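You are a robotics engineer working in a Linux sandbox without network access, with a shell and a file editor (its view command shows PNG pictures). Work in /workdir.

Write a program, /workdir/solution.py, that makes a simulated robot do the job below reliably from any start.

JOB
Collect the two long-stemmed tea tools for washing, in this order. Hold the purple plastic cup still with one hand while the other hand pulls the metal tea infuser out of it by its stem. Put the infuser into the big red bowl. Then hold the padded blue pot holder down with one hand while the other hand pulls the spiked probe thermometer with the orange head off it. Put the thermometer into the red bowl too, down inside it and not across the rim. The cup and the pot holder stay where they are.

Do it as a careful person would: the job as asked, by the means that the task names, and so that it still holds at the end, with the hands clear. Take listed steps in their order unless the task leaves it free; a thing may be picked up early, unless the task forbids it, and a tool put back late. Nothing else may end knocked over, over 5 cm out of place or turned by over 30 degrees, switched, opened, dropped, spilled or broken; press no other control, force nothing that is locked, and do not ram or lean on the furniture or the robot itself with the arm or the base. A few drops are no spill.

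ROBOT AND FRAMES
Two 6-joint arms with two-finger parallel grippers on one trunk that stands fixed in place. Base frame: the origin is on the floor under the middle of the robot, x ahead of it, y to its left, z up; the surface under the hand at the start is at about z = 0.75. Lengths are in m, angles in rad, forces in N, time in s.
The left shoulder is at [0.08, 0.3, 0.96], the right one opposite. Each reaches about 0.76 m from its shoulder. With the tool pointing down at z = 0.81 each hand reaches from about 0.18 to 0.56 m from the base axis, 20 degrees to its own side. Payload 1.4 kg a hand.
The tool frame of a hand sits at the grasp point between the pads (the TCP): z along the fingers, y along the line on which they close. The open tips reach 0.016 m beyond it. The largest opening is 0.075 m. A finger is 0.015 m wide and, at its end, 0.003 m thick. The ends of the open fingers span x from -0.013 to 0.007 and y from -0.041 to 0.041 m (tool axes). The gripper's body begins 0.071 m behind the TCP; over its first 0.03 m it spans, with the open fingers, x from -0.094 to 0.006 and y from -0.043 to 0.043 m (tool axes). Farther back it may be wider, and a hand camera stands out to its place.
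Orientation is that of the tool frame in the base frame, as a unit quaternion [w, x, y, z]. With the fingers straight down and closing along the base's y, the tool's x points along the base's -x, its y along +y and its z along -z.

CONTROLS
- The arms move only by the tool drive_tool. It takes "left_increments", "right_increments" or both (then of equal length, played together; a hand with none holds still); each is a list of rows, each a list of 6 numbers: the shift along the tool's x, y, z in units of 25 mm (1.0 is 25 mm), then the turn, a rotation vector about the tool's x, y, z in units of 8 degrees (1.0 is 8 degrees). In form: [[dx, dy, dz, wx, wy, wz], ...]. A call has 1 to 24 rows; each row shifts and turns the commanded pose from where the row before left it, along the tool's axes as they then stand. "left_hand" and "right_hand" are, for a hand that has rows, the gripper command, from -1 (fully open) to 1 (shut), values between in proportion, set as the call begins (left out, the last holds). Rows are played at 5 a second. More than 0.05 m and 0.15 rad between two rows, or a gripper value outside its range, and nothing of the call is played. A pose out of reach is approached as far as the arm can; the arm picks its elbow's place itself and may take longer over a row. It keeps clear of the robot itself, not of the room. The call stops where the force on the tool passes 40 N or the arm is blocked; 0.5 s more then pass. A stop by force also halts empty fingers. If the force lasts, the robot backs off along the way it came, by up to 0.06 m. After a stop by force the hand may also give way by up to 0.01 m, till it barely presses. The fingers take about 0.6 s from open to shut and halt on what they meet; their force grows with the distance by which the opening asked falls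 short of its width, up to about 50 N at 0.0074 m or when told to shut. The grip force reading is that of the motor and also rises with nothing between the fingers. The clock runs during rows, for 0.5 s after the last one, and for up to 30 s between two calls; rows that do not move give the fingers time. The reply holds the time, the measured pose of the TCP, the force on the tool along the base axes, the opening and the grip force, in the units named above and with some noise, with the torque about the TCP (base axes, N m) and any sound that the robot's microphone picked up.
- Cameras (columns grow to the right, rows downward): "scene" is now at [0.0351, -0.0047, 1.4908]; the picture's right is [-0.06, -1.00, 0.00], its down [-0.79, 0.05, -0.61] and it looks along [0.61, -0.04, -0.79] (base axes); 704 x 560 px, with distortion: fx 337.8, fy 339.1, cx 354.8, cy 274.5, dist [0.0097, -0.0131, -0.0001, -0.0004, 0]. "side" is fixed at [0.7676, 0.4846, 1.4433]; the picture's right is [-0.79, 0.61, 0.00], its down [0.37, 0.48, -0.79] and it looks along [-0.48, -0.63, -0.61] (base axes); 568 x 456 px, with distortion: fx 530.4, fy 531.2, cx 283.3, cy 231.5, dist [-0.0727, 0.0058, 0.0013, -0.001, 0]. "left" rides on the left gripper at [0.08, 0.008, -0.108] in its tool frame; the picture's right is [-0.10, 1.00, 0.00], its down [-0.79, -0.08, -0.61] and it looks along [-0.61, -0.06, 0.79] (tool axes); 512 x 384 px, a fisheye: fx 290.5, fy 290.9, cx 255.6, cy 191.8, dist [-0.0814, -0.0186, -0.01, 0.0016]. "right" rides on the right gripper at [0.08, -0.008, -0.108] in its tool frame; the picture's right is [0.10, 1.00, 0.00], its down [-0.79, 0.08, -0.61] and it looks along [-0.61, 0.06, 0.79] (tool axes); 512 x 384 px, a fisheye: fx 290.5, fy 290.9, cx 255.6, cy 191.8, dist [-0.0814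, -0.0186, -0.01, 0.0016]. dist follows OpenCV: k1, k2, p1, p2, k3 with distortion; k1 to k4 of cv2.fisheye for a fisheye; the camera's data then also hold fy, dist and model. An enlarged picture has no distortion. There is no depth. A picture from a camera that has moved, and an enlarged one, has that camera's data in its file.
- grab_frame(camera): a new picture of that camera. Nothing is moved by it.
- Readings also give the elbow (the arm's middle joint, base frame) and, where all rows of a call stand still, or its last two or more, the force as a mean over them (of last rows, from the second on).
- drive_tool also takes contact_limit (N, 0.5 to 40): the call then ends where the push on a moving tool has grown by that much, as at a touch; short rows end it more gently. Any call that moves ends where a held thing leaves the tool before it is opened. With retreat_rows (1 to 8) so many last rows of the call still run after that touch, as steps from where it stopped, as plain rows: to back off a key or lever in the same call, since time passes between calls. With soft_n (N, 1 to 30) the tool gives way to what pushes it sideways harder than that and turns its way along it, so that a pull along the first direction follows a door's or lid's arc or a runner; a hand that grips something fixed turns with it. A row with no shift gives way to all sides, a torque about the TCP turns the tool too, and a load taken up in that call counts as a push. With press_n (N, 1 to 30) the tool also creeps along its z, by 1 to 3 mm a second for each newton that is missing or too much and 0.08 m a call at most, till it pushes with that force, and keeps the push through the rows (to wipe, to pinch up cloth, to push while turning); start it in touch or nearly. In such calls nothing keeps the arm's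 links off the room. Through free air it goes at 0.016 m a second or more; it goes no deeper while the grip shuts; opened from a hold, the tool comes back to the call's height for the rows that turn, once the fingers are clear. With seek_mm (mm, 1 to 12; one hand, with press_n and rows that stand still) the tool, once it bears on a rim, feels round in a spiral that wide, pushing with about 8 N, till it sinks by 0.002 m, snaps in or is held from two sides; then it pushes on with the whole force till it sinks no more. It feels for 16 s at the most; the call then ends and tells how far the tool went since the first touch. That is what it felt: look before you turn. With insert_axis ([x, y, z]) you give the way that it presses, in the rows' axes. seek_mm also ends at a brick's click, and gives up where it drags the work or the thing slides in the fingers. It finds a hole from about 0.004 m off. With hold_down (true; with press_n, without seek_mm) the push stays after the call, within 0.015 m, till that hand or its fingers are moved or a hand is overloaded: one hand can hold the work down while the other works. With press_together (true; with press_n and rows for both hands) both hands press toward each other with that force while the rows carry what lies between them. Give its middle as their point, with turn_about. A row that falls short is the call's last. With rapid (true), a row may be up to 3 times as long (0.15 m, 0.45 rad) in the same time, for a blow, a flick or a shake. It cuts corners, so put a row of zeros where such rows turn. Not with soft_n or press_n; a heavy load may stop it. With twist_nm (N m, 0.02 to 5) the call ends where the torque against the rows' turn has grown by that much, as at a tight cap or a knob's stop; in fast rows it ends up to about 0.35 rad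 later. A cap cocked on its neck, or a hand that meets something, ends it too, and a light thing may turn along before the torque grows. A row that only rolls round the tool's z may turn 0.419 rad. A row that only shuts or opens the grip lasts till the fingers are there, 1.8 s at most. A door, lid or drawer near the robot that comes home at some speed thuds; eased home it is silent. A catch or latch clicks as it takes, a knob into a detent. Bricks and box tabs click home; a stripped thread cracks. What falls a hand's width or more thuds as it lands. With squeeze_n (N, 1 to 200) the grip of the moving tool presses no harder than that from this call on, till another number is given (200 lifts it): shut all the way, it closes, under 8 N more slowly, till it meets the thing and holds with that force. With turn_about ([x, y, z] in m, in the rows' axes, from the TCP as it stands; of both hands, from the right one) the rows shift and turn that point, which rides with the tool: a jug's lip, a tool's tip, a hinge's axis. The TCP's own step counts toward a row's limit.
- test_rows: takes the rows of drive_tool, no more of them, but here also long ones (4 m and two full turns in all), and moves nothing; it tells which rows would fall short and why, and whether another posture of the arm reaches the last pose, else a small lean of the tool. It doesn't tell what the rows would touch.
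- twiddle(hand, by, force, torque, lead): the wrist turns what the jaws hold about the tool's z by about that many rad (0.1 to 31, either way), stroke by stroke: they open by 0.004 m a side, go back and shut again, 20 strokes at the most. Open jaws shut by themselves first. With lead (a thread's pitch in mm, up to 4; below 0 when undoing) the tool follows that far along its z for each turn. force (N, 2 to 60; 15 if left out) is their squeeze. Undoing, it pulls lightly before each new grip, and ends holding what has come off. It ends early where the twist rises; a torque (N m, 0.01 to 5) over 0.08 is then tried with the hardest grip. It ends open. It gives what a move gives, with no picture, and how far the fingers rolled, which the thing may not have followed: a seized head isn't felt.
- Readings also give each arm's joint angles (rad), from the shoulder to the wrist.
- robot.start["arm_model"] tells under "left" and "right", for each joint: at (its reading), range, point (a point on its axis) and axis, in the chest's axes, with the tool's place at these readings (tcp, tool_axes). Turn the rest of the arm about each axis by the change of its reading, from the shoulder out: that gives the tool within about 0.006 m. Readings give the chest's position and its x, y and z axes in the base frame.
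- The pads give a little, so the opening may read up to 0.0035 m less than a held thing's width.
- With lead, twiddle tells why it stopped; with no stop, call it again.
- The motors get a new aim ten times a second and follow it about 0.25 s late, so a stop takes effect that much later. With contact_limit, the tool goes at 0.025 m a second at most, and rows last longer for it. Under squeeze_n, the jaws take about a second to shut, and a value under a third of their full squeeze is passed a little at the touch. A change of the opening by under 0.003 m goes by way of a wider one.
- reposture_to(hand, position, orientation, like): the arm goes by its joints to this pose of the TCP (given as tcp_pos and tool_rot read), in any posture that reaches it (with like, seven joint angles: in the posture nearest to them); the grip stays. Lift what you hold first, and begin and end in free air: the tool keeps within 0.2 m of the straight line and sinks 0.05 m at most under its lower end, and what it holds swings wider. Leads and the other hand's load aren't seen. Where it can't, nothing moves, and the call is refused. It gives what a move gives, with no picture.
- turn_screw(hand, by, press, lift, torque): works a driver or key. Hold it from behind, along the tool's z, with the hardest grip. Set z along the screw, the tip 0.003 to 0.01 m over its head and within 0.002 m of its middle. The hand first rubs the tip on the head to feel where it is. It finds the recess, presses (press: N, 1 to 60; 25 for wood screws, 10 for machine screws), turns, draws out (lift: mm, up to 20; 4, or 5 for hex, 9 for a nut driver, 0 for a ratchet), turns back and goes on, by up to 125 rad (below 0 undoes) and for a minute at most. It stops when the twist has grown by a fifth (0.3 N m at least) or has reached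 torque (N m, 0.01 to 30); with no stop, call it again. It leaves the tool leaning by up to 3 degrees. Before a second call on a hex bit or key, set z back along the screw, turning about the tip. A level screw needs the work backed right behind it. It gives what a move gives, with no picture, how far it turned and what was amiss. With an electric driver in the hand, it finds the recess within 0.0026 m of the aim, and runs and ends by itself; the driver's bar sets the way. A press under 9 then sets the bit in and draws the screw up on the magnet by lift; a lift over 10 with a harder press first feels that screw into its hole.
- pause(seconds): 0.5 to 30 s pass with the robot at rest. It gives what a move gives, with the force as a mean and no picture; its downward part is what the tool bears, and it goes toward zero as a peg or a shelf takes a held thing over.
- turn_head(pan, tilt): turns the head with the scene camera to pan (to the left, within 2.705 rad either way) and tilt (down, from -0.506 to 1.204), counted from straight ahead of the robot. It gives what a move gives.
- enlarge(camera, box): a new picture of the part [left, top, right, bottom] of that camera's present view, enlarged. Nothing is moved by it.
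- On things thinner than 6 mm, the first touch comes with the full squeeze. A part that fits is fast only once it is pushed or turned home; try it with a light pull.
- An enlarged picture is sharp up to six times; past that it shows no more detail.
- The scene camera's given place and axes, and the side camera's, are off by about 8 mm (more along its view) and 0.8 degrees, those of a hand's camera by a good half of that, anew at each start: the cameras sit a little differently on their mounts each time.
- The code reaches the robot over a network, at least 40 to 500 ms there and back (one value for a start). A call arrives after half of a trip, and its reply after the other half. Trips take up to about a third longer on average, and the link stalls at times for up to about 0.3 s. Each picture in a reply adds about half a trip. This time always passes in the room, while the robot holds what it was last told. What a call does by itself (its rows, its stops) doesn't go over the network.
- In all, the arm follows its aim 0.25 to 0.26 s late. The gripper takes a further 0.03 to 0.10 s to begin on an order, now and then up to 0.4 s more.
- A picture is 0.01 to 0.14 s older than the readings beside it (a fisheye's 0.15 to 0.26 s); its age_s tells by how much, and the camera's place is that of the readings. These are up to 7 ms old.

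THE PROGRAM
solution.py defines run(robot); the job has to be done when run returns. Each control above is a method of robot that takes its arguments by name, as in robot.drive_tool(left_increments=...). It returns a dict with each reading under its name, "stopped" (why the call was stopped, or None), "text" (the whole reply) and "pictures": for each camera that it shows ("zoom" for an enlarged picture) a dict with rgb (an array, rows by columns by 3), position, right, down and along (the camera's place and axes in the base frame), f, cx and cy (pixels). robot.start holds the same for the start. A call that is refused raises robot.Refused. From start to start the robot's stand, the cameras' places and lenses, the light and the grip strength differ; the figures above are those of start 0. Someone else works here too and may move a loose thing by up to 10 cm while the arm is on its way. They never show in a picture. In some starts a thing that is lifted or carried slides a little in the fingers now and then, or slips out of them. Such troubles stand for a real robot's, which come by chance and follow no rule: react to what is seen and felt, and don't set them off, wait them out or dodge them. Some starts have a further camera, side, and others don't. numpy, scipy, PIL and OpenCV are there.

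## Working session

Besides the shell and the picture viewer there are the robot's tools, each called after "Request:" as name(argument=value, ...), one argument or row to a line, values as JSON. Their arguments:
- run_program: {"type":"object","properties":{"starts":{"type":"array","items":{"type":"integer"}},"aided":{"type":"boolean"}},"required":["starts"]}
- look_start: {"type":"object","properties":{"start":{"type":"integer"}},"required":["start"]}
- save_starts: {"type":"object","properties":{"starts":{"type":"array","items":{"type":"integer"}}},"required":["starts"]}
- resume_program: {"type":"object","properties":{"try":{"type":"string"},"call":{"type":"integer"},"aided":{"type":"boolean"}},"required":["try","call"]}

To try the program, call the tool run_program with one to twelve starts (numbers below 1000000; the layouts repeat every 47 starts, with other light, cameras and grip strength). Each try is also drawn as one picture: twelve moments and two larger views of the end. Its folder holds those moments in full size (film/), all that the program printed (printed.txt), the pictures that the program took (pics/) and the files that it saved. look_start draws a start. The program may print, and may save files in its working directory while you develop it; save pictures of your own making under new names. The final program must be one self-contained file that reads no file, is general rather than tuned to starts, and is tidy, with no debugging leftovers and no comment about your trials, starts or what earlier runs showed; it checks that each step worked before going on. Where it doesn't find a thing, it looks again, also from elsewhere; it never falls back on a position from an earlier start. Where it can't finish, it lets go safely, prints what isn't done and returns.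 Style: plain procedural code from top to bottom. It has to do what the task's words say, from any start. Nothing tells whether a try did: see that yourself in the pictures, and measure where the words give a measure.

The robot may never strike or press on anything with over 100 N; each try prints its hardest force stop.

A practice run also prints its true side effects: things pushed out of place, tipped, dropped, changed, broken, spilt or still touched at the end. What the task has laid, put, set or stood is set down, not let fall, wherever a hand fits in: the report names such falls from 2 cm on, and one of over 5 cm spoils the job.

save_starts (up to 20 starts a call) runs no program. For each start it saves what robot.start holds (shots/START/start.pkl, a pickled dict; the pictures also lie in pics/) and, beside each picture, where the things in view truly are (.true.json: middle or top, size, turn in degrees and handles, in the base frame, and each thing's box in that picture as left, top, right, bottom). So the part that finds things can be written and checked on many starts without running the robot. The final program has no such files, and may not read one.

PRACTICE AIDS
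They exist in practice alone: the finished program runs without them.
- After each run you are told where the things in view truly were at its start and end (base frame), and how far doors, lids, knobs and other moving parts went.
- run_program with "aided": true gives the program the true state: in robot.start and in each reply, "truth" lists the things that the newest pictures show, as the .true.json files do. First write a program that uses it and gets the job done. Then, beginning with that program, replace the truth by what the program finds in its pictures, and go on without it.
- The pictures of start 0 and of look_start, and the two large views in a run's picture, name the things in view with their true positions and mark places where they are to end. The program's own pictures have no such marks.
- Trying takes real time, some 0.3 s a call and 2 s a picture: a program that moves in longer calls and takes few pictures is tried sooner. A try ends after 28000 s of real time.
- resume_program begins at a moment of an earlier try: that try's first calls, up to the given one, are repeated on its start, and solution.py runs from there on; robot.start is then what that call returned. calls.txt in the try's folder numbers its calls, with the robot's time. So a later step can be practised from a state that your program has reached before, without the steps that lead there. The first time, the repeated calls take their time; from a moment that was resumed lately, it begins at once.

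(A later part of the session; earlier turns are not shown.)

Request:
run_program(
  starts=[60,61,62,63,64,65,66,67,68,69,70,71],
)

```text
start 60: the program ran to its end; ended at 211 s after 90 calls; force stops 0; side effects: none; picture: runs/023_start60/film.png
truly, at the start (base frame, m): purple plastic cup middle [0.66, 0.1, 0.798], turned -90.0 degrees; tea infuser middle [0.66, 0.1, 0.824], turned -90.0 degrees; popcorn bowl top [0.5, -0.1, 0.76], turned -90.0 degrees; pot holder middle [0.48, 0.119, 0.758], turned -90.0 degrees; probe thermometer middle [0.48, 0.106, 0.77], turned -90.0 degrees; popcorn bowl middle [0.5, -0.1, 0.805], turned -90.0 degrees; cork placemat middle [0.48, -0.2, 0.752], turned -90.0 degrees; cork placemat middle [0.48, 0.4, 0.752], turned -90.0 degrees; slice of bread middle [0.779, 0.336, 0.771]; bread board middle [0.78, 0.395, 0.757], turned -90.0 degrees; slice of bread middle [0.779, 0.454, 0.771]
truly, at the end (base frame, m): purple plastic cup middle [0.662, 0.1, 0.798], turned -91.0 degrees; tea infuser middle [0.513, -0.099, 0.789], turned -67.0 degrees; popcorn bowl top [0.5, -0.1, 0.76], turned -90.0 degrees; pot holder middle [0.48, 0.118, 0.757], turned -90.0 degrees; probe thermometer middle [0.514, -0.121, 0.813], turned -61.0 degrees; popcorn bowl middle [0.5, -0.1, 0.805], turned -90.0 degrees; cork placemat middle [0.48, 0.401, 0.752], turned -90.0 degrees; cork placemat middle [0.48, -0.2, 0.752], turned -90.0 degrees
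   0.4 -0.1] room 0.030 gap 0.252
   [77] contact move [ 0.9 -0.9  2. ] [1.3, -0.4, 0.6]
   [78] contact move [ 1.6 -0.5  2.2] [0.3, -0.2, 1.6]
   [79] contact move [-1.  -1.6  0.3] [-2.6, 1.8, 0.5]
   [80] contact move [ 2.  -1.6  2.2] [-0.5, -0.9, 0.8]
   [81] contact move [ 2.  -3.3  3.2] [-0.2, -0.2, 1.6]
   [82] contact move [ 4.8 -4.6  5.2] [1.9, -1.1, 1.6]
   [83] contact move [ 0.3 -0.1 -0.2] [-5.7, 2.9, 1.2]
STEP find_tool ['thermometer'] at call 86 bowl unknown t 207.2
   [87] scene dtcp  {'cup': [0, 0, 0], 'bowl': [0, 0, 0], 'pad': [0, 0, 0]} [(16, {'cup': 0.4, 'bowl': 0.5, 'pad': 0.1})] 1 
filling 25.4 43.6
STEP clear_hands [] at call 87 bowl bowl t 207.2
   [88] scene dtcp  {'cup': [0, 0, 0], 'bowl': [0, 0, 0], 'pad': [0, 0, 0]} [(16, {'cup': 0.4, 'bowl': 0.5, 'pad': 0.1})] 1 
The infuser is in the bowl.
The thermometer is in the bowl.
cpu 40.586330451 est {'cup': [0.6632, 0.1011, 0.7507, 0.0388], 'bowl': [0.5034, -0.1006, 0.7532, 0.5258], 'pad': [0.4716, 0.118, 0.7485, 0.0044], 'head': [0.4827, 0.1638, 0.7623, 4.7204]}

start 61: the program ran to its end; ended at 196 s after 90 calls; force stops 0; side effects: none; picture: runs/023_start61/film.png
truly, at the start (base frame, m): purple plastic cup middle [0.61, 0.1, 0.798], turned -90.0 degrees; tea infuser middle [0.61, 0.1, 0.824], turned -90.0 degrees; popcorn bowl top [0.45, -0.1, 0.76], turned -90.0 degrees; pot holder middle [0.43, 0.119, 0.758], turned -90.0 degrees; probe thermometer middle [0.43, 0.106, 0.77], turned -90.0 degrees; popcorn bowl middle [0.45, -0.1, 0.805], turned -90.0 degrees; cork placemat middle [0.43, 0.4, 0.752], turned -90.0 degrees; cork placemat middle [0.43, -0.2, 0.752], turned -90.0 degrees; slice of bread middle [0.729, 0.336, 0.771]; bread board middle [0.73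, 0.395, 0.757], turned -90.0 degrees; slice of bread middle [0.729, 0.454, 0.771]
truly, at the end (base frame, m): purple plastic cup middle [0.613, 0.1, 0.798], turned -90.0 degrees; tea infuser middle [0.46, -0.096, 0.789], turned -78.0 degrees; popcorn bowl top [0.45, -0.1, 0.76], turned -90.0 degrees; pot holder middle [0.43, 0.118, 0.757], turned -90.0 degrees; probe thermometer middle [0.462, -0.123, 0.814], turned -66.0 degrees; popcorn bowl middle [0.45, -0.1, 0.805], turned -90.0 degrees; cork placemat middle [0.43, 0.401, 0.752], turned -90.0 degrees; cork placemat middle [0.43, -0.2, 0.752], turned -90.0 degrees
.1] [ 0.1 -0.   0.1] room 0.030 gap 0.247
   [77] contact move [-0.5 -1.2  0.5] [-1.0, 0.1, 1.6]
   [78] contact move [0.3 0.5 0.2] [0.0, -1.3, 0.8]
   [79] contact move [-0.8 -1.1  1.4] [-0.3, 0.8, 2.3]
   [80] contact move [ 1.5 -0.7  1.6] [0.5, -1.1, 1.6]
   [81] contact move [ 1.5 -4.2  4.6] [0.2, -0.3, 2.3]
   [82] contact move [ 4.6 -4.7  6.9] [-0.2, -1.5, 3.4]
   [83] contact move [0.3 0.3 0.2] [-1.4, 1.1, 0.9]
STEP find_tool ['thermometer'] at call 86 bowl unknown t 192.4
   [87] scene dtcp  {'cup': [1, -1, 0], 'bowl': [0, 0, 0], 'pad': [0, 0, 0]} [(21, {'cup': 0.5, 'bowl': 0.4, 'pad': 0.2})] 1 
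filling 26.9 44.8
STEP clear_hands [] at call 87 bowl bowl t 192.4
   [88] scene dtcp  {'cup': [0, 0, 0], 'bowl': [0, 0, 0], 'pad': [0, 0, 0]} [(21, {'cup': 0.6, 'bowl': 0.5, 'pad': 0.2})] 1 
The infuser is in the bowl.
The thermometer is in the bowl.
cpu 33.784486015 est {'cup': [0.6134, 0.102, 0.7512, 0.1119], 'bowl': [0.4531, -0.0985, 0.7527, 0.7359], 'pad': [0.4199, 0.1192, 0.75, -0.0001], 'head': [0.4337, 0.1652, 0.7617, 4.723]}

start 62: the program ran to its end; ended at 196 s after 90 calls; force stops 0; side effects: none; picture: runs/023_start62/film.png
truly, at the start (base frame, m): purple plastic cup middle [0.61, 0.05, 0.798], turned -90.0 degrees; tea infuser middle [0.61, 0.05, 0.824], turned -90.0 degrees; popcorn bowl top [0.45, -0.15, 0.76], turned -90.0 degrees; pot holder middle [0.43, 0.069, 0.758], turned -90.0 degrees; probe thermometer middle [0.43, 0.056, 0.77], turned -90.0 degrees; popcorn bowl middle [0.45, -0.15, 0.805], turned -90.0 degrees; cork placemat middle [0.43, 0.35, 0.752], turned -90.0 degrees; cork placemat middle [0.43, -0.25, 0.752], turned -90.0 degrees; slice of bread middle [0.729, 0.286, 0.771]; bread board middle [0.73, 0.345, 0.757], turned -90.0 degrees; slice of bread middle [0.729, 0.404, 0.771]
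truly, at the end (base frame, m): purple plastic cup middle [0.612, 0.05, 0.798], turned -90.0 degrees; tea infuser middle [0.463, -0.15, 0.789], turned -64.0 degrees; popcorn bowl top [0.45, -0.15, 0.76], turned -90.0 degrees; pot holder middle [0.43, 0.068, 0.757], turned -90.0 degrees; probe thermometer middle [0.464, -0.173, 0.814], turned -70.0 degrees; popcorn bowl middle [0.45, -0.15, 0.805], turned -90.0 degrees; cork placemat middle [0.43, 0.351, 0.752], turned -90.0 degrees; cork placemat middle [0.43, -0.25, 0.752], turned -90.0 degrees
.   0.3 -0.1] room 0.030 gap 0.201
   [76] contact move [-2.4  0.7 -5.5] [0.7, -0.8, 1.0]
   [77] contact move [ 1.3 -1.  -1.4] [2.0, -2.0, 0.2]
   [78] contact move [ 0.6 -1.  -2.5] [-4.0, 3.1, 0.0]
   [79] contact move [ 0.9 -1.   3.1] [-5.1, 3.7, 0.1]
   [80] contact move [ 2.8 -4.7  4.2] [-3.4, 3.9, 0.8]
   [81] contact move [ 4.7 -5.5  7.7] [-4.2, 3.9, 0.1]
   [82] contact move [ 0.4 -0.1  0.1] [-1.7, 1.1, 1.4]
STEP find_tool ['thermometer'] at call 86 bowl unknown t 191.6
   [87] scene dtcp  {'cup': [1, -1, 0], 'bowl': [0, 0, 0], 'pad': [0, 0, 0]} [(19, {'cup': 0.5, 'bowl': 0.5, 'pad': 0.2})] 1 
filling 28.9 42.2
STEP clear_hands [] at call 87 bowl bowl t 191.6
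   [88] scene dtcp  {'cup': [0, 0, 0], 'bowl': [0, 0, 0], 'pad': [0, 0, 0]} [(18, {'cup': 0.6, 'bowl': 0.5, 'pad': 0.2})] 1 
The infuser is in the bowl.
The thermometer is in the bowl.
cpu 33.019607959 est {'cup': [0.6118, 0.0498, 0.7511, 0.1142], 'bowl': [0.4519, -0.1494, 0.7526, 0.3492], 'pad': [0.4199, 0.068, 0.7496, 1.5703], 'head': [0.4303, 0.1133, 0.7619, 4.7116]}

start 63: the program ran to its end; ended at 210 s after 90 calls; force stops 0; side effects: none; picture: runs/023_start63/film.png
truly, at the start (base frame, m): purple plastic cup middle [0.66, 0.15, 0.798], turned -90.0 degrees; tea infuser middle [0.66, 0.15, 0.824], turned -90.0 degrees; popcorn bowl top [0.5, -0.05, 0.76], turned -90.0 degrees; pot holder middle [0.48, 0.169, 0.758], turned -90.0 degrees; probe thermometer middle [0.48, 0.156, 0.77], turned -90.0 degrees; popcorn bowl middle [0.5, -0.05, 0.805], turned -90.0 degrees; cork placemat middle [0.48, -0.15, 0.752], turned -90.0 degrees; cork placemat middle [0.48, 0.45, 0.752], turned -90.0 degrees; slice of bread middle [0.779, 0.386, 0.771]; bread board middle [0.78, 0.445, 0.757], turned -90.0 degrees; slice of bread middle [0.779, 0.504, 0.771]
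truly, at the end (base frame, m): purple plastic cup middle [0.663, 0.15, 0.798], turned -91.0 degrees; tea infuser middle [0.507, -0.043, 0.789], turned -52.0 degrees; popcorn bowl top [0.5, -0.05, 0.76], turned -90.0 degrees; pot holder middle [0.48, 0.169, 0.757], turned -90.0 degrees; probe thermometer middle [0.509, -0.073, 0.814], turned -67.0 degrees; popcorn bowl middle [0.5, -0.05, 0.805], turned -90.0 degrees; cork placemat middle [0.48, 0.45, 0.752], turned -90.0 degrees; cork placemat middle [0.48, -0.15, 0.752], turned -90.0 degrees
[ 0.  0. -0.] room 0.030 gap 0.286
   [77] contact move [ 0.2 -0.2  0.6] [0.4, -0.9, 1.0]
   [78] contact move [-0.2  0.2  0.1] [-0.3, -0.6, 1.6]
   [79] contact move [-0.2  0.4  0.3] [-0.6, 0.2, 1.2]
   [80] contact move [-0.4 -2.7  1.3] [0.1, -0.3, 1.5]
   [81] contact move [ 2.4 -2.6  4.2] [-0.7, -0.5, 2.0]
   [82] contact move [ 4.6 -4.3  6.6] [-0.5, -0.9, 1.0]
   [83] contact move [ 0.2 -0.1  0.3] [-2.4, 0.6, 1.0]
STEP find_tool ['thermometer'] at call 86 bowl unknown t 204.8
   [87] scene dtcp  {'cup': [1, 0, 0], 'bowl': [0, 0, 0], 'pad': [0, 0, 0]} [(16, {'cup': 0.3, 'bowl': 0.5, 'pad': 0.2})] 1 
filling 31.1 50.1
STEP clear_hands [] at call 87 bowl bowl t 204.8
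   [88] scene dtcp  {'cup': [0, 0, 0], 'bowl': [0, 0, 0], 'pad': [0, 0, 0]} [(16, {'cup': 0.4, 'bowl': 0.6, 'pad': 0.2})] 1 
The infuser is in the bowl.
The thermometer is in the bowl.
cpu 37.113668798 est {'cup': [0.665, 0.1505, 0.7507, 0.0091], 'bowl': [0.504, -0.0512, 0.7532, 0.5765], 'pad': [0.4711, 0.1681, 0.7497, 1.5697], 'head': [0.4821, 0.2123, 0.761, 4.7279]}

start 64: the program ran to its end; ended at 272 s after 114 calls; force stops 0; side effects: none; picture: runs/023_start64/film.png
truly, at the start (base frame, m): purple plastic cup middle [0.61, 0.15, 0.798], turned -90.0 degrees; tea infuser middle [0.61, 0.15, 0.824], turned -90.0 degrees; popcorn bowl top [0.45, -0.05, 0.76], turned -90.0 degrees; pot holder middle [0.43, 0.169, 0.758], turned -90.0 degrees; probe thermometer middle [0.43, 0.156, 0.77], turned -90.0 degrees; popcorn bowl middle [0.45, -0.05, 0.805], turned -90.0 degrees; cork placemat middle [0.43, 0.45, 0.752], turned -90.0 degrees; cork placemat middle [0.43, -0.15, 0.752], turned -90.0 degrees; slice of bread middle [0.729, 0.386, 0.771]; bread board middle [0.73, 0.445, 0.757], turned -90.0 degrees; slice of bread middle [0.729, 0.504, 0.771]
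truly, at the end (base frame, m): purple plastic cup middle [0.61, 0.15, 0.798], turned -90.0 degrees; tea infuser middle [0.459, -0.045, 0.789], turned -72.0 degrees; popcorn bowl top [0.45, -0.05, 0.76], turned -90.0 degrees; pot holder middle [0.431, 0.168, 0.757], turned -90.0 degrees; probe thermometer middle [0.463, -0.071, 0.813], turned -59.0 degrees; popcorn bowl middle [0.45, -0.05, 0.805], turned -90.0 degrees; cork placemat middle [0.43, 0.451, 0.752], turned -90.0 degrees; cork placemat middle [0.43, -0.15, 0.752], turned -90.0 degrees
  0.4] room 0.030 gap 0.290
   [101] contact move [-0.5 -0.9  1. ] [-3.5, 2.1, 0.4]
   [102] contact move [ 0.8 -0.3  2.6] [0.1, 0.7, 1.3]
   [103] contact move [-1.3 -1.5  1.4] [0.1, 0.0, 1.6]
   [104] contact move [ 0.5 -0.   1.1] [-0.2, -0.6, 1.2]
   [105] contact move [ 1.5 -3.5  3.5] [1.2, 0.2, 3.1]
   [106] contact move [ 4.6 -3.9  6.3] [-0.3, 0.0, 3.6]
   [107] contact move [-0.1 -0.3  0.3] [-0.8, 0.3, 0.2]
STEP find_tool ['thermometer'] at call 110 bowl unknown t 268.0
   [111] scene dtcp  {'cup': [0, 0, 0], 'bowl': [0, 0, 0], 'pad': [0, 0, 0]} [(18, {'cup': 0.3, 'bowl': 0.7, 'pad': 0.2})] 1 
filling 26.0 47.8
STEP clear_hands [] at call 111 bowl bowl t 268.0
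   [112] scene dtcp  {'cup': [0, 0, 0], 'bowl': [0, 0, 0], 'pad': [0, 0, 0]} [(16, {'cup': 0.5, 'bowl': 0.7, 'pad': 0.2})] 1 
The infuser is in the bowl.
The thermometer is in the bowl.
cpu 46.866283535 est {'cup': [0.6128, 0.154, 0.7502, 0.1426], 'bowl': [0.454, -0.0477, 0.7525, 0.7238], 'pad': [0.4212, 0.1704, 0.7501, 1.5706], 'head': [0.4307, 0.2164, 0.7619, 4.7169]}

start 65: the program ran to its end; ended at 209 s after 93 calls; force stops 0; side effects: none; picture: runs/023_start65/film.png
truly, at the start (base frame, m): purple plastic cup middle [0.66, 0.1, 0.798], turned -90.0 degrees; tea infuser middle [0.66, 0.1, 0.824], turned -90.0 degrees; popcorn bowl top [0.5, -0.1, 0.76], turned -90.0 degrees; pot holder middle [0.48, 0.119, 0.758], turned -90.0 degrees; probe thermometer middle [0.48, 0.106, 0.77], turned -90.0 degrees; popcorn bowl middle [0.5, -0.1, 0.805], turned -90.0 degrees; cork placemat middle [0.48, -0.2, 0.752], turned -90.0 degrees; cork placemat middle [0.48, 0.4, 0.752], turned -90.0 degrees; slice of bread middle [0.779, 0.336, 0.771]; bread board middle [0.78, 0.395, 0.757], turned -90.0 degrees; slice of bread middle [0.779, 0.454, 0.771]
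truly, at the end (base frame, m): purple plastic cup middle [0.661, 0.1, 0.798], turned -90.0 degrees; tea infuser middle [0.51, -0.096, 0.789], turned -62.0 degrees; popcorn bowl top [0.5, -0.1, 0.76], turned -90.0 degrees; pot holder middle [0.48, 0.118, 0.757], turned -90.0 degrees; probe thermometer middle [0.51, -0.123, 0.814], turned -67.0 degrees; popcorn bowl middle [0.5, -0.1, 0.805], turned -90.0 degrees; cork placemat middle [0.48, 0.401, 0.752], turned -90.0 degrees; cork placemat middle [0.48, -0.2, 0.752], turned -90.0 degrees
-0.  -0.1 -0.3] room 0.030 gap 0.251
   [80] contact move [ 1.4 -0.1  1.5] [-5.2, 3.5, -0.2]
   [81] contact move [ 0.4 -1.2  1.4] [0.1, 0.8, 1.0]
   [82] contact move [ 2.1 -0.4  2.6] [-1.2, -0.1, 1.3]
   [83] contact move [ 1.4 -2.3  2.3] [1.7, -1.2, 1.4]
   [84] contact move [ 4.6 -3.   4.5] [0.9, -1.6, 1.3]
   [85] contact move [ 5.1 -5.7  7.9] [-0.5, 0.5, 1.9]
   [86] contact move [0.5 0.  0.1] [-4.8, 4.5, 1.5]
STEP find_tool ['thermometer'] at call 89 bowl unknown t 205.3
   [90] scene dtcp  {'cup': [1, -1, 0], 'bowl': [0, 0, 0], 'pad': [1, 0, 0]} [(19, {'cup': 0.7, 'bowl': 0.5, 'pad': 0.2})] 1 
filling 29.3 48.5
STEP clear_hands [] at call 90 bowl bowl t 205.3
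   [91] scene dtcp  {'cup': [0, 0, 0], 'bowl': [0, 0, 0], 'pad': [0, 0, 0]} [(17, {'cup': 0.7, 'bowl': 0.5, 'pad': 0.2})] 1 
The infuser is in the bowl.
The thermometer is in the bowl.
cpu 37.027879238 est {'cup': [0.6605, 0.1018, 0.7509, 0.0281], 'bowl': [0.5027, -0.0978, 0.753, 0.5669], 'pad': [0.4697, 0.1195, 0.7498, 1.5694], 'head': [0.4813, 0.1647, 0.7619, 4.7158]}

start 66: the program ran to its end; ended at 223 s after 89 calls; force stops 0; side effects: none; picture: runs/023_start66/film.png
truly, at the start (base frame, m): purple plastic cup middle [0.61, 0.1, 0.798], turned -90.0 degrees; tea infuser middle [0.61, 0.1, 0.824], turned -90.0 degrees; popcorn bowl top [0.45, -0.1, 0.76], turned -90.0 degrees; pot holder middle [0.43, 0.119, 0.758], turned -90.0 degrees; probe thermometer middle [0.43, 0.106, 0.77], turned -90.0 degrees; popcorn bowl middle [0.45, -0.1, 0.805], turned -90.0 degrees; cork placemat middle [0.43, 0.4, 0.752], turned -90.0 degrees; cork placemat middle [0.43, -0.2, 0.752], turned -90.0 degrees; slice of bread middle [0.729, 0.336, 0.771]; bread board middle [0.73, 0.395, 0.757], turned -90.0 degrees; slice of bread middle [0.729, 0.454, 0.771]
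truly, at the end (base frame, m): purple plastic cup middle [0.611, 0.1, 0.798], turned -90.0 degrees; tea infuser middle [0.457, -0.093, 0.789], turned -87.0 degrees; popcorn bowl top [0.45, -0.1, 0.76], turned -90.0 degrees; pot holder middle [0.43, 0.118, 0.757], turned -90.0 degrees; probe thermometer middle [0.461, -0.121, 0.815], turned -62.0 degrees; popcorn bowl middle [0.45, -0.1, 0.805], turned -90.0 degrees; cork placemat middle [0.43, 0.401, 0.752], turned -90.0 degrees; cork placemat middle [0.43, -0.2, 0.752], turned -90.0 degrees
-0.2 -0.1  0.3] room 0.030 gap 0.249
   [76] contact move [-0.8  0.3 -1.5] [-0.6, 1.3, 1.5]
   [77] contact move [-0.4  1.4 -0.4] [0.2, -0.4, 1.1]
   [78] contact move [-0.5 -0.4  0.2] [0.3, 0.2, 0.9]
   [79] contact move [ 0.9 -0.2  1.5] [-0.3, 0.1, 2.7]
   [80] contact move [ 1.7 -3.   4.2] [1.1, 0.7, 2.8]
   [81] contact move [ 4.9 -3.5  6.3] [-1.2, 0.4, 2.4]
   [82] contact move [ 0.8 -0.7 -0.7] [0.1, 0.7, 0.6]
STEP find_tool ['thermometer'] at call 85 bowl unknown t 217.7
   [86] scene dtcp  {'cup': [0, 0, 0], 'bowl': [0, 0, 0], 'pad': [0, 0, 0]} [(23, {'cup': 0.5, 'bowl': 0.7, 'pad': 0.2})] 1 
filling 29.9 48.3
STEP clear_hands [] at call 86 bowl bowl t 217.7
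   [87] scene dtcp  {'cup': [0, 0, 0], 'bowl': [0, 0, 0], 'pad': [0, 0, 0]} [(21, {'cup': 0.4, 'bowl': 0.6, 'pad': 0.2})] 1 
The infuser is in the bowl.
The thermometer is in the bowl.
cpu 36.928214738 est {'cup': [0.6117, 0.1017, 0.7508, -0.0366], 'bowl': [0.4517, -0.0976, 0.7536, 0.8833], 'pad': [0.4208, 0.1206, 0.7483, 1.5641], 'head': [0.4306, 0.1659, 0.7632, 4.7182]}

start 67: the program ran to its end; ended at 193 s after 88 calls; force stops 0; side effects: none; picture: runs/023_start67/film.png
truly, at the start (base frame, m): purple plastic cup middle [0.61, 0.05, 0.798], turned -90.0 degrees; tea infuser middle [0.61, 0.05, 0.824], turned -90.0 degrees; popcorn bowl top [0.45, -0.15, 0.76], turned -90.0 degrees; pot holder middle [0.43, 0.069, 0.758], turned -90.0 degrees; probe thermometer middle [0.43, 0.056, 0.77], turned -90.0 degrees; popcorn bowl middle [0.45, -0.15, 0.805], turned -90.0 degrees; cork placemat middle [0.43, -0.25, 0.752], turned -90.0 degrees; cork placemat middle [0.43, 0.35, 0.752], turned -90.0 degrees; slice of bread middle [0.729, 0.286, 0.771]; bread board middle [0.73, 0.345, 0.757], turned -90.0 degrees; slice of bread middle [0.729, 0.404, 0.771]
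truly, at the end (base frame, m): purple plastic cup middle [0.612, 0.05, 0.798], turned -91.0 degrees; tea infuser middle [0.462, -0.149, 0.788], turned -156.0 degrees; popcorn bowl top [0.45, -0.15, 0.76], turned -90.0 degrees; pot holder middle [0.43, 0.068, 0.757], turned -90.0 degrees; probe thermometer middle [0.463, -0.173, 0.814], turned -70.0 degrees; popcorn bowl middle [0.45, -0.15, 0.805], turned -90.0 degrees; cork placemat middle [0.43, 0.35, 0.752], turned -90.0 degrees; cork placemat middle [0.43, -0.25, 0.752], turned -90.0 degrees
ght left [ 0.443 -0.112  0.837] err [-1.4  0.9 -2.4] [-0.1  0.2 -0.1] room 0.030 gap 0.205
   [75] contact move [-1.  -1.3 -1.2] [-4.8, 4.4, 0.0]
   [76] contact move [ 1.8 -0.9  4.6] [3.0, -2.6, -0.1]
   [77] contact move [ 1.  -2.3  2.6] [0.4, 0.1, 2.0]
   [78] contact move [ 2.2 -1.6  2.1] [0.9, 0.6, 1.0]
   [79] contact move [ 3.4 -2.8  5.8] [-0.3, 0.1, 1.5]
   [80] contact move [ 0.5 -0.3 -0.3] [-6.0, 4.6, -0.7]
STEP find_tool ['thermometer'] at call 84 bowl unknown t 189.0
   [85] scene dtcp  {'cup': [0, 0, 0], 'bowl': [0, 0, 0], 'pad': [0, 0, 0]} [(17, {'cup': 0.4, 'bowl': 0.7, 'pad': 0.3})] 1 
filling 25.4 43.6
STEP clear_hands [] at call 85 bowl bowl t 189.0
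   [86] scene dtcp  {'cup': [0, 0, 0], 'bowl': [0, 0, 0], 'pad': [0, 0, 0]} [(17, {'cup': 0.4, 'bowl': 0.7, 'pad': 0.2})] 1 
The infuser is in the bowl.
The thermometer is in the bowl.
cpu 33.887833696 est {'cup': [0.6137, 0.051, 0.7508, 1.5635], 'bowl': [0.4537, -0.1498, 0.7531, 0.3287], 'pad': [0.4205, 0.0687, 0.7496, 1.5721], 'head': [0.4306, 0.1141, 0.7621, 4.7222]}

start 68: the program ran to its end; ended at 212 s after 89 calls; force stops 0; side effects: none; picture: runs/023_start68/film.png
truly, at the start (base frame, m): purple plastic cup middle [0.66, 0.15, 0.798], turned -90.0 degrees; tea infuser middle [0.66, 0.15, 0.824], turned -90.0 degrees; popcorn bowl top [0.5, -0.05, 0.76], turned -90.0 degrees; pot holder middle [0.48, 0.169, 0.758], turned -90.0 degrees; probe thermometer middle [0.48, 0.156, 0.77], turned -90.0 degrees; popcorn bowl middle [0.5, -0.05, 0.805], turned -90.0 degrees; cork placemat middle [0.48, -0.15, 0.752], turned -90.0 degrees; cork placemat middle [0.48, 0.45, 0.752], turned -90.0 degrees; slice of bread middle [0.779, 0.386, 0.771]; bread board middle [0.78, 0.445, 0.757], turned -90.0 degrees; slice of bread middle [0.779, 0.504, 0.771]
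truly, at the end (base frame, m): purple plastic cup middle [0.66, 0.149, 0.798], turned -90.0 degrees; tea infuser middle [0.51, -0.046, 0.789], turned -53.0 degrees; popcorn bowl top [0.5, -0.05, 0.76], turned -90.0 degrees; pot holder middle [0.48, 0.168, 0.757], turned -90.0 degrees; probe thermometer middle [0.512, -0.072, 0.814], turned -62.0 degrees; popcorn bowl middle [0.5, -0.05, 0.805], turned -90.0 degrees; cork placemat middle [0.48, 0.45, 0.752], turned -90.0 degrees; cork placemat middle [0.48, -0.15, 0.752], turned -90.0 degrees
0.2 0.1 0.2] room 0.030 gap 0.288
   [76] contact move [-1.5 -1.8 -0.4] [0.3, -0.2, 0.2]
   [77] contact move [-1.1 -0.2 -0.3] [-0.3, 0.1, 0.7]
   [78] contact move [-0.9  0.2 -1.1] [-1.4, 0.7, 0.9]
   [79] contact move [ 0.2 -0.5  1. ] [-0.3, 0.1, 1.6]
   [80] contact move [ 2.1 -2.1  4. ] [0.2, -1.2, 1.6]
   [81] contact move [ 3.8 -4.4  6. ] [0.9, 0.1, 1.7]
   [82] contact move [ 0.4 -0.5 -0.1] [-1.4, 0.3, 0.7]
STEP find_tool ['thermometer'] at call 85 bowl unknown t 207.8
   [86] scene dtcp  {'cup': [0, 0, 0], 'bowl': [0, 0, 0], 'pad': [0, 0, 0]} [(14, {'cup': 0.5, 'bowl': 0.5, 'pad': 0.3})] 1 
filling 26.8 47.2
STEP clear_hands [] at call 86 bowl bowl t 207.8
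   [87] scene dtcp  {'cup': [0, 0, 0], 'bowl': [0, 0, 0], 'pad': [0, 0, 0]} [(15, {'cup': 0.5, 'bowl': 0.6, 'pad': 0.2})] 1 
The infuser is in the bowl.
The thermometer is in the bowl.
cpu 38.565821042 est {'cup': [0.6608, 0.1498, 0.7505, -0.0167], 'bowl': [0.5015, -0.0497, 0.7534, 0.4049], 'pad': [0.4699, 0.1683, 0.7498, -0.0022], 'head': [0.4797, 0.2145, 0.7613, 4.7138]}

start 69: the program ran to its end; ended at 198 s after 88 calls; force stops 0; side effects: none; picture: runs/023_start69/film.png
truly, at the start (base frame, m): purple plastic cup middle [0.61, 0.15, 0.798], turned -90.0 degrees; tea infuser middle [0.61, 0.15, 0.824], turned -90.0 degrees; popcorn bowl top [0.45, -0.05, 0.76], turned -90.0 degrees; pot holder middle [0.43, 0.169, 0.758], turned -90.0 degrees; probe thermometer middle [0.43, 0.156, 0.77], turned -90.0 degrees; popcorn bowl middle [0.45, -0.05, 0.805], turned -90.0 degrees; cork placemat middle [0.43, -0.15, 0.752], turned -90.0 degrees; cork placemat middle [0.43, 0.45, 0.752], turned -90.0 degrees; slice of bread middle [0.729, 0.386, 0.771]; bread board middle [0.73, 0.445, 0.757], turned -90.0 degrees; slice of bread middle [0.729, 0.504, 0.771]
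truly, at the end (base frame, m): purple plastic cup middle [0.613, 0.15, 0.798], turned -91.0 degrees; tea infuser middle [0.46, -0.046, 0.789], turned -63.0 degrees; popcorn bowl top [0.45, -0.05, 0.76], turned -90.0 degrees; pot holder middle [0.43, 0.169, 0.757], turned -90.0 degrees; probe thermometer middle [0.462, -0.072, 0.814], turned -65.0 degrees; popcorn bowl middle [0.45, -0.05, 0.805], turned -90.0 degrees; cork placemat middle [0.43, 0.45, 0.752], turned -90.0 degrees; cork placemat middle [0.43, -0.15, 0.752], turned -90.0 degrees
-0.1 -0.1 -0.2] room 0.030 gap 0.285
   [75] contact move [-0.9 -0.8  0. ] [-0.4, -0.2, 1.4]
   [76] contact move [ 1.6 -0.4  0.2] [1.8, -2.7, 1.7]
   [77] contact move [-0.2 -1.4 -0.4] [-2.3, 2.0, 1.3]
   [78] contact move [ 3.1 -1.7  2.7] [-3.4, 1.9, 1.4]
   [79] contact move [ 4.8 -6.   3.6] [0.6, -0.3, 2.0]
   [80] contact move [ 7.3 -6.1  6.6] [-1.5, 1.2, 2.6]
   [81] contact move [ 0.2 -0.3  0.3] [-2.8, 1.6, 2.3]
STEP find_tool ['thermometer'] at call 84 bowl unknown t 194.1
   [85] scene dtcp  {'cup': [0, 0, 0], 'bowl': [0, 0, 0], 'pad': [0, 0, 0]} [(25, {'cup': 0.4, 'bowl': 0.5, 'pad': 0.2})] 1 
filling 33.8 53.0
STEP clear_hands [] at call 85 bowl bowl t 194.1
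   [86] scene dtcp  {'cup': [0, 0, 0], 'bowl': [0, 0, 0], 'pad': [0, 0, 0]} [(25, {'cup': 0.4, 'bowl': 0.7, 'pad': 0.2})] 1 
The infuser is in the bowl.
The thermometer is in the bowl.
cpu 35.231669677 est {'cup': [0.6125, 0.15, 0.751, 0.0182], 'bowl': [0.4501, -0.0506, 0.7533, 1.1646], 'pad': [0.4173, 0.1673, 0.7509, 1.5744], 'head': [0.4307, 0.2127, 0.7604, 4.7146]}

start 70: the program ran to its end; ended at 219 s after 94 calls; force stops 0; side effects: none; picture: runs/023_start70/film.png
truly, at the start (base frame, m): purple plastic cup middle [0.66, 0.1, 0.798], turned -90.0 degrees; tea infuser middle [0.66, 0.1, 0.824], turned -90.0 degrees; popcorn bowl top [0.5, -0.1, 0.76], turned -90.0 degrees; pot holder middle [0.48, 0.119, 0.758], turned -90.0 degrees; probe thermometer middle [0.48, 0.106, 0.77], turned -90.0 degrees; popcorn bowl middle [0.5, -0.1, 0.805], turned -90.0 degrees; cork placemat middle [0.48, -0.2, 0.752], turned -90.0 degrees; cork placemat middle [0.48, 0.4, 0.752], turned -90.0 degrees; slice of bread middle [0.779, 0.336, 0.771]; bread board middle [0.78, 0.395, 0.757], turned -90.0 degrees; slice of bread middle [0.779, 0.454, 0.771]
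truly, at the end (base frame, m): purple plastic cup middle [0.659, 0.099, 0.798], turned -89.0 degrees; tea infuser middle [0.506, -0.092, 0.789], turned -67.0 degrees; popcorn bowl top [0.5, -0.1, 0.76], turned -90.0 degrees; pot holder middle [0.48, 0.118, 0.757], turned -90.0 degrees; probe thermometer middle [0.512, -0.12, 0.814], turned -59.0 degrees; popcorn bowl middle [0.5, -0.1, 0.805], turned -90.0 degrees; cork placemat middle [0.48, 0.401, 0.752], turned -90.0 degrees; cork placemat middle [0.48, -0.2, 0.752], turned -90.0 degrees
] [0.4 0.3 0.1] room 0.030 gap 0.254
   [81] contact move [ 0.7 -2.2  3.1] [2.0, -1.4, -1.0]
   [82] contact move [ 1.8 -0.7  0.3] [0.3, -0.5, 0.4]
   [83] contact move [ 0.1 -2.1 -0.5] [-2.0, 2.0, 1.5]
   [84] contact move [ 2.1 -0.4  0.9] [-4.4, 2.8, 0.8]
   [85] contact move [ 2.5 -4.3  3. ] [0.2, -0.5, 1.4]
   [86] contact move [ 4.8 -4.7  5.4] [2.5, -1.5, 1.6]
   [87] contact move [ 0.2 -0.7 -0. ] [-4.8, 3.7, 0.1]
STEP find_tool ['thermometer'] at call 90 bowl unknown t 214.2
   [91] scene dtcp  {'cup': [0, 0, 0], 'bowl': [0, 0, 0], 'pad': [0, 0, 0]} [(20, {'cup': 0.4, 'bowl': 0.6, 'pad': 0.2})] 1 
filling 29.4 49.8
STEP clear_hands [] at call 91 bowl bowl t 214.2
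   [92] scene dtcp  {'cup': [0, 0, 0], 'bowl': [0, 0, 0], 'pad': [0, 0, 0]} [(20, {'cup': 0.4, 'bowl': 0.6, 'pad': 0.2})] 1 
The infuser is in the bowl.
The thermometer is in the bowl.
cpu 37.985812717 est {'cup': [0.66, 0.1016, 0.7509, -0.0875], 'bowl': [0.5017, -0.0985, 0.7537, 0.8121], 'pad': [0.469, 0.1195, 0.7496, 0.0011], 'head': [0.4805, 0.1656, 0.762, 4.7092]}

start 71: the program ran to its end; ended at 212 s after 89 calls; force stops 0; side effects: none; picture: runs/023_start71/film.png
truly, at the start (base frame, m): purple plastic cup middle [0.61, 0.1, 0.798], turned -90.0 degrees; tea infuser middle [0.61, 0.1, 0.824], turned -90.0 degrees; popcorn bowl top [0.45, -0.1, 0.76], turned -90.0 degrees; pot holder middle [0.43, 0.119, 0.758], turned -90.0 degrees; probe thermometer middle [0.43, 0.106, 0.77], turned -90.0 degrees; popcorn bowl middle [0.45, -0.1, 0.805], turned -90.0 degrees; cork placemat middle [0.43, -0.2, 0.752], turned -90.0 degrees; cork placemat middle [0.43, 0.4, 0.752], turned -90.0 degrees; slice of bread middle [0.729, 0.336, 0.771]; bread board middle [0.73, 0.395, 0.757], turned -90.0 degrees; slice of bread middle [0.729, 0.454, 0.771]
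truly, at the end (base frame, m): purple plastic cup middle [0.61, 0.099, 0.798], turned -90.0 degrees; tea infuser middle [0.458, -0.095, 0.789], turned -83.0 degrees; popcorn bowl top [0.45, -0.1, 0.76], turned -90.0 degrees; pot holder middle [0.43, 0.118, 0.757], turned -90.0 degrees; probe thermometer middle [0.463, -0.122, 0.814], turned -62.0 degrees; popcorn bowl middle [0.45, -0.1, 0.805], turned -90.0 degrees; cork placemat middle [0.43, 0.401, 0.752], turned -90.0 degrees; cork placemat middle [0.43, -0.2, 0.752], turned -90.0 degrees
2] [0.  0.1 0.1] room 0.030 gap 0.245
   [76] contact move [-0.6 -0.  -1. ] [-1.6, 0.4, 1.2]
   [77] contact move [-0.1  0.2 -1.8] [-0.1, -0.7, 0.5]
   [78] contact move [ 0.5 -0.4 -1. ] [-0.4, -0.7, 0.4]
   [79] contact move [ 1.8 -2.1  1.9] [0.4, 0.1, 1.7]
   [80] contact move [ 3.8 -3.7  4.8] [-0.9, 0.0, 2.3]
   [81] contact move [ 4.5 -4.7  8.7] [-1.8, 0.5, 1.6]
   [82] contact move [ 0.4 -0.3  0.4] [-2.2, 0.6, 0.8]
STEP find_tool ['thermometer'] at call 85 bowl unknown t 207.2
   [86] scene dtcp  {'cup': [0, 0, 0], 'bowl': [0, 0, 0], 'pad': [0, 0, 0]} [(24, {'cup': 0.4, 'bowl': 0.7, 'pad': 0.3})] 1 
filling 34.1 52.5
STEP clear_hands [] at call 86 bowl bowl t 207.2
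   [87] scene dtcp  {'cup': [0, 0, 0], 'bowl': [0, 0, 0], 'pad': [1, 0, 0]} [(26, {'cup': 0.6, 'bowl': 0.7, 'pad': 0.3})] 1 
The infuser is in the bowl.
The thermometer is in the bowl.
cpu 36.96870362 est {'cup': [0.6116, 0.1001, 0.7509, 1.3987], 'bowl': [0.4525, -0.0996, 0.7538, 0.7673], 'pad': [0.421, 0.119, 0.7484, 1.5667], 'head': [0.433, 0.1637, 0.7621, 4.7127]}
```

```bash
cd /workdir; grep -H -E 'Trouble|STOPPED|heard|False' runs/023_*/printed.txt | cut -c1-260; cat dev/ends.py; python3 dev/ends.py 023_start60 023_start61 023_start62 023_start63 023_start64 023_start65 023_start66 023_start67 023_start68 023_start69 023_start70 023_start71
```

```text
runs/023_start64/printed.txt:   [68] STOPPED stopped in row 10 (left hand): the held thing left the tool; the commanded pose is now the measured one
runs/023_start64/printed.txt:Trouble: the left arm was stopped: stopped in row 10 (left hand): the held thing left the tool; the commanded pose is now the measured one
runs/023_start64/printed.txt:   [69] grip left 0.0003 False
runs/023_start65/printed.txt:   [32] grip right 0.0125 False
"""last table picture of tries, cut round the bowl"""
import pickle,sys,numpy as np,cv2
from PIL import Image
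ims=[]
for run in sys.argv[1:]:
    st,log=pickle.load(open(f'/workdir/runs/{run}/log.pkl','rb'))[:2]
    p=[r['pictures']['zoom'] for n,k,r in log if n=='enlarge'][-1];im=p['rgb'];g=np.log(im.astype(float)+6);m=((g[...,0]-g[...,1])>0.65).astype(np.uint8)
    n,l,s,c=cv2.connectedComponentsWithStats(m);k=1+s[1:,4].argmax();x,y,w,h=s[k,:4];r=int(max(w,h)*0.62);cx,cy=x+w//2,y+h//2
    o=cv2.resize(cv2.copyMakeBorder(im,r,r,r,r,0)[cy:cy+2*r,cx:cx+2*r],(380,380),interpolation=cv2.INTER_CUBIC);o=(255*(o/255.)**0.7).astype(np.uint8)
    cv2.putText(o,run,(3,14),0,0.5,(255,255,0),1);ims.append(o)
ims+=[ims[0]*0]*(-len(ims)%4)
Image.fromarray(np.vstack([np.hstack(ims[i:i+4]) for i in range(0,len(ims),4)])).save('/workdir/dev/m.png')
```

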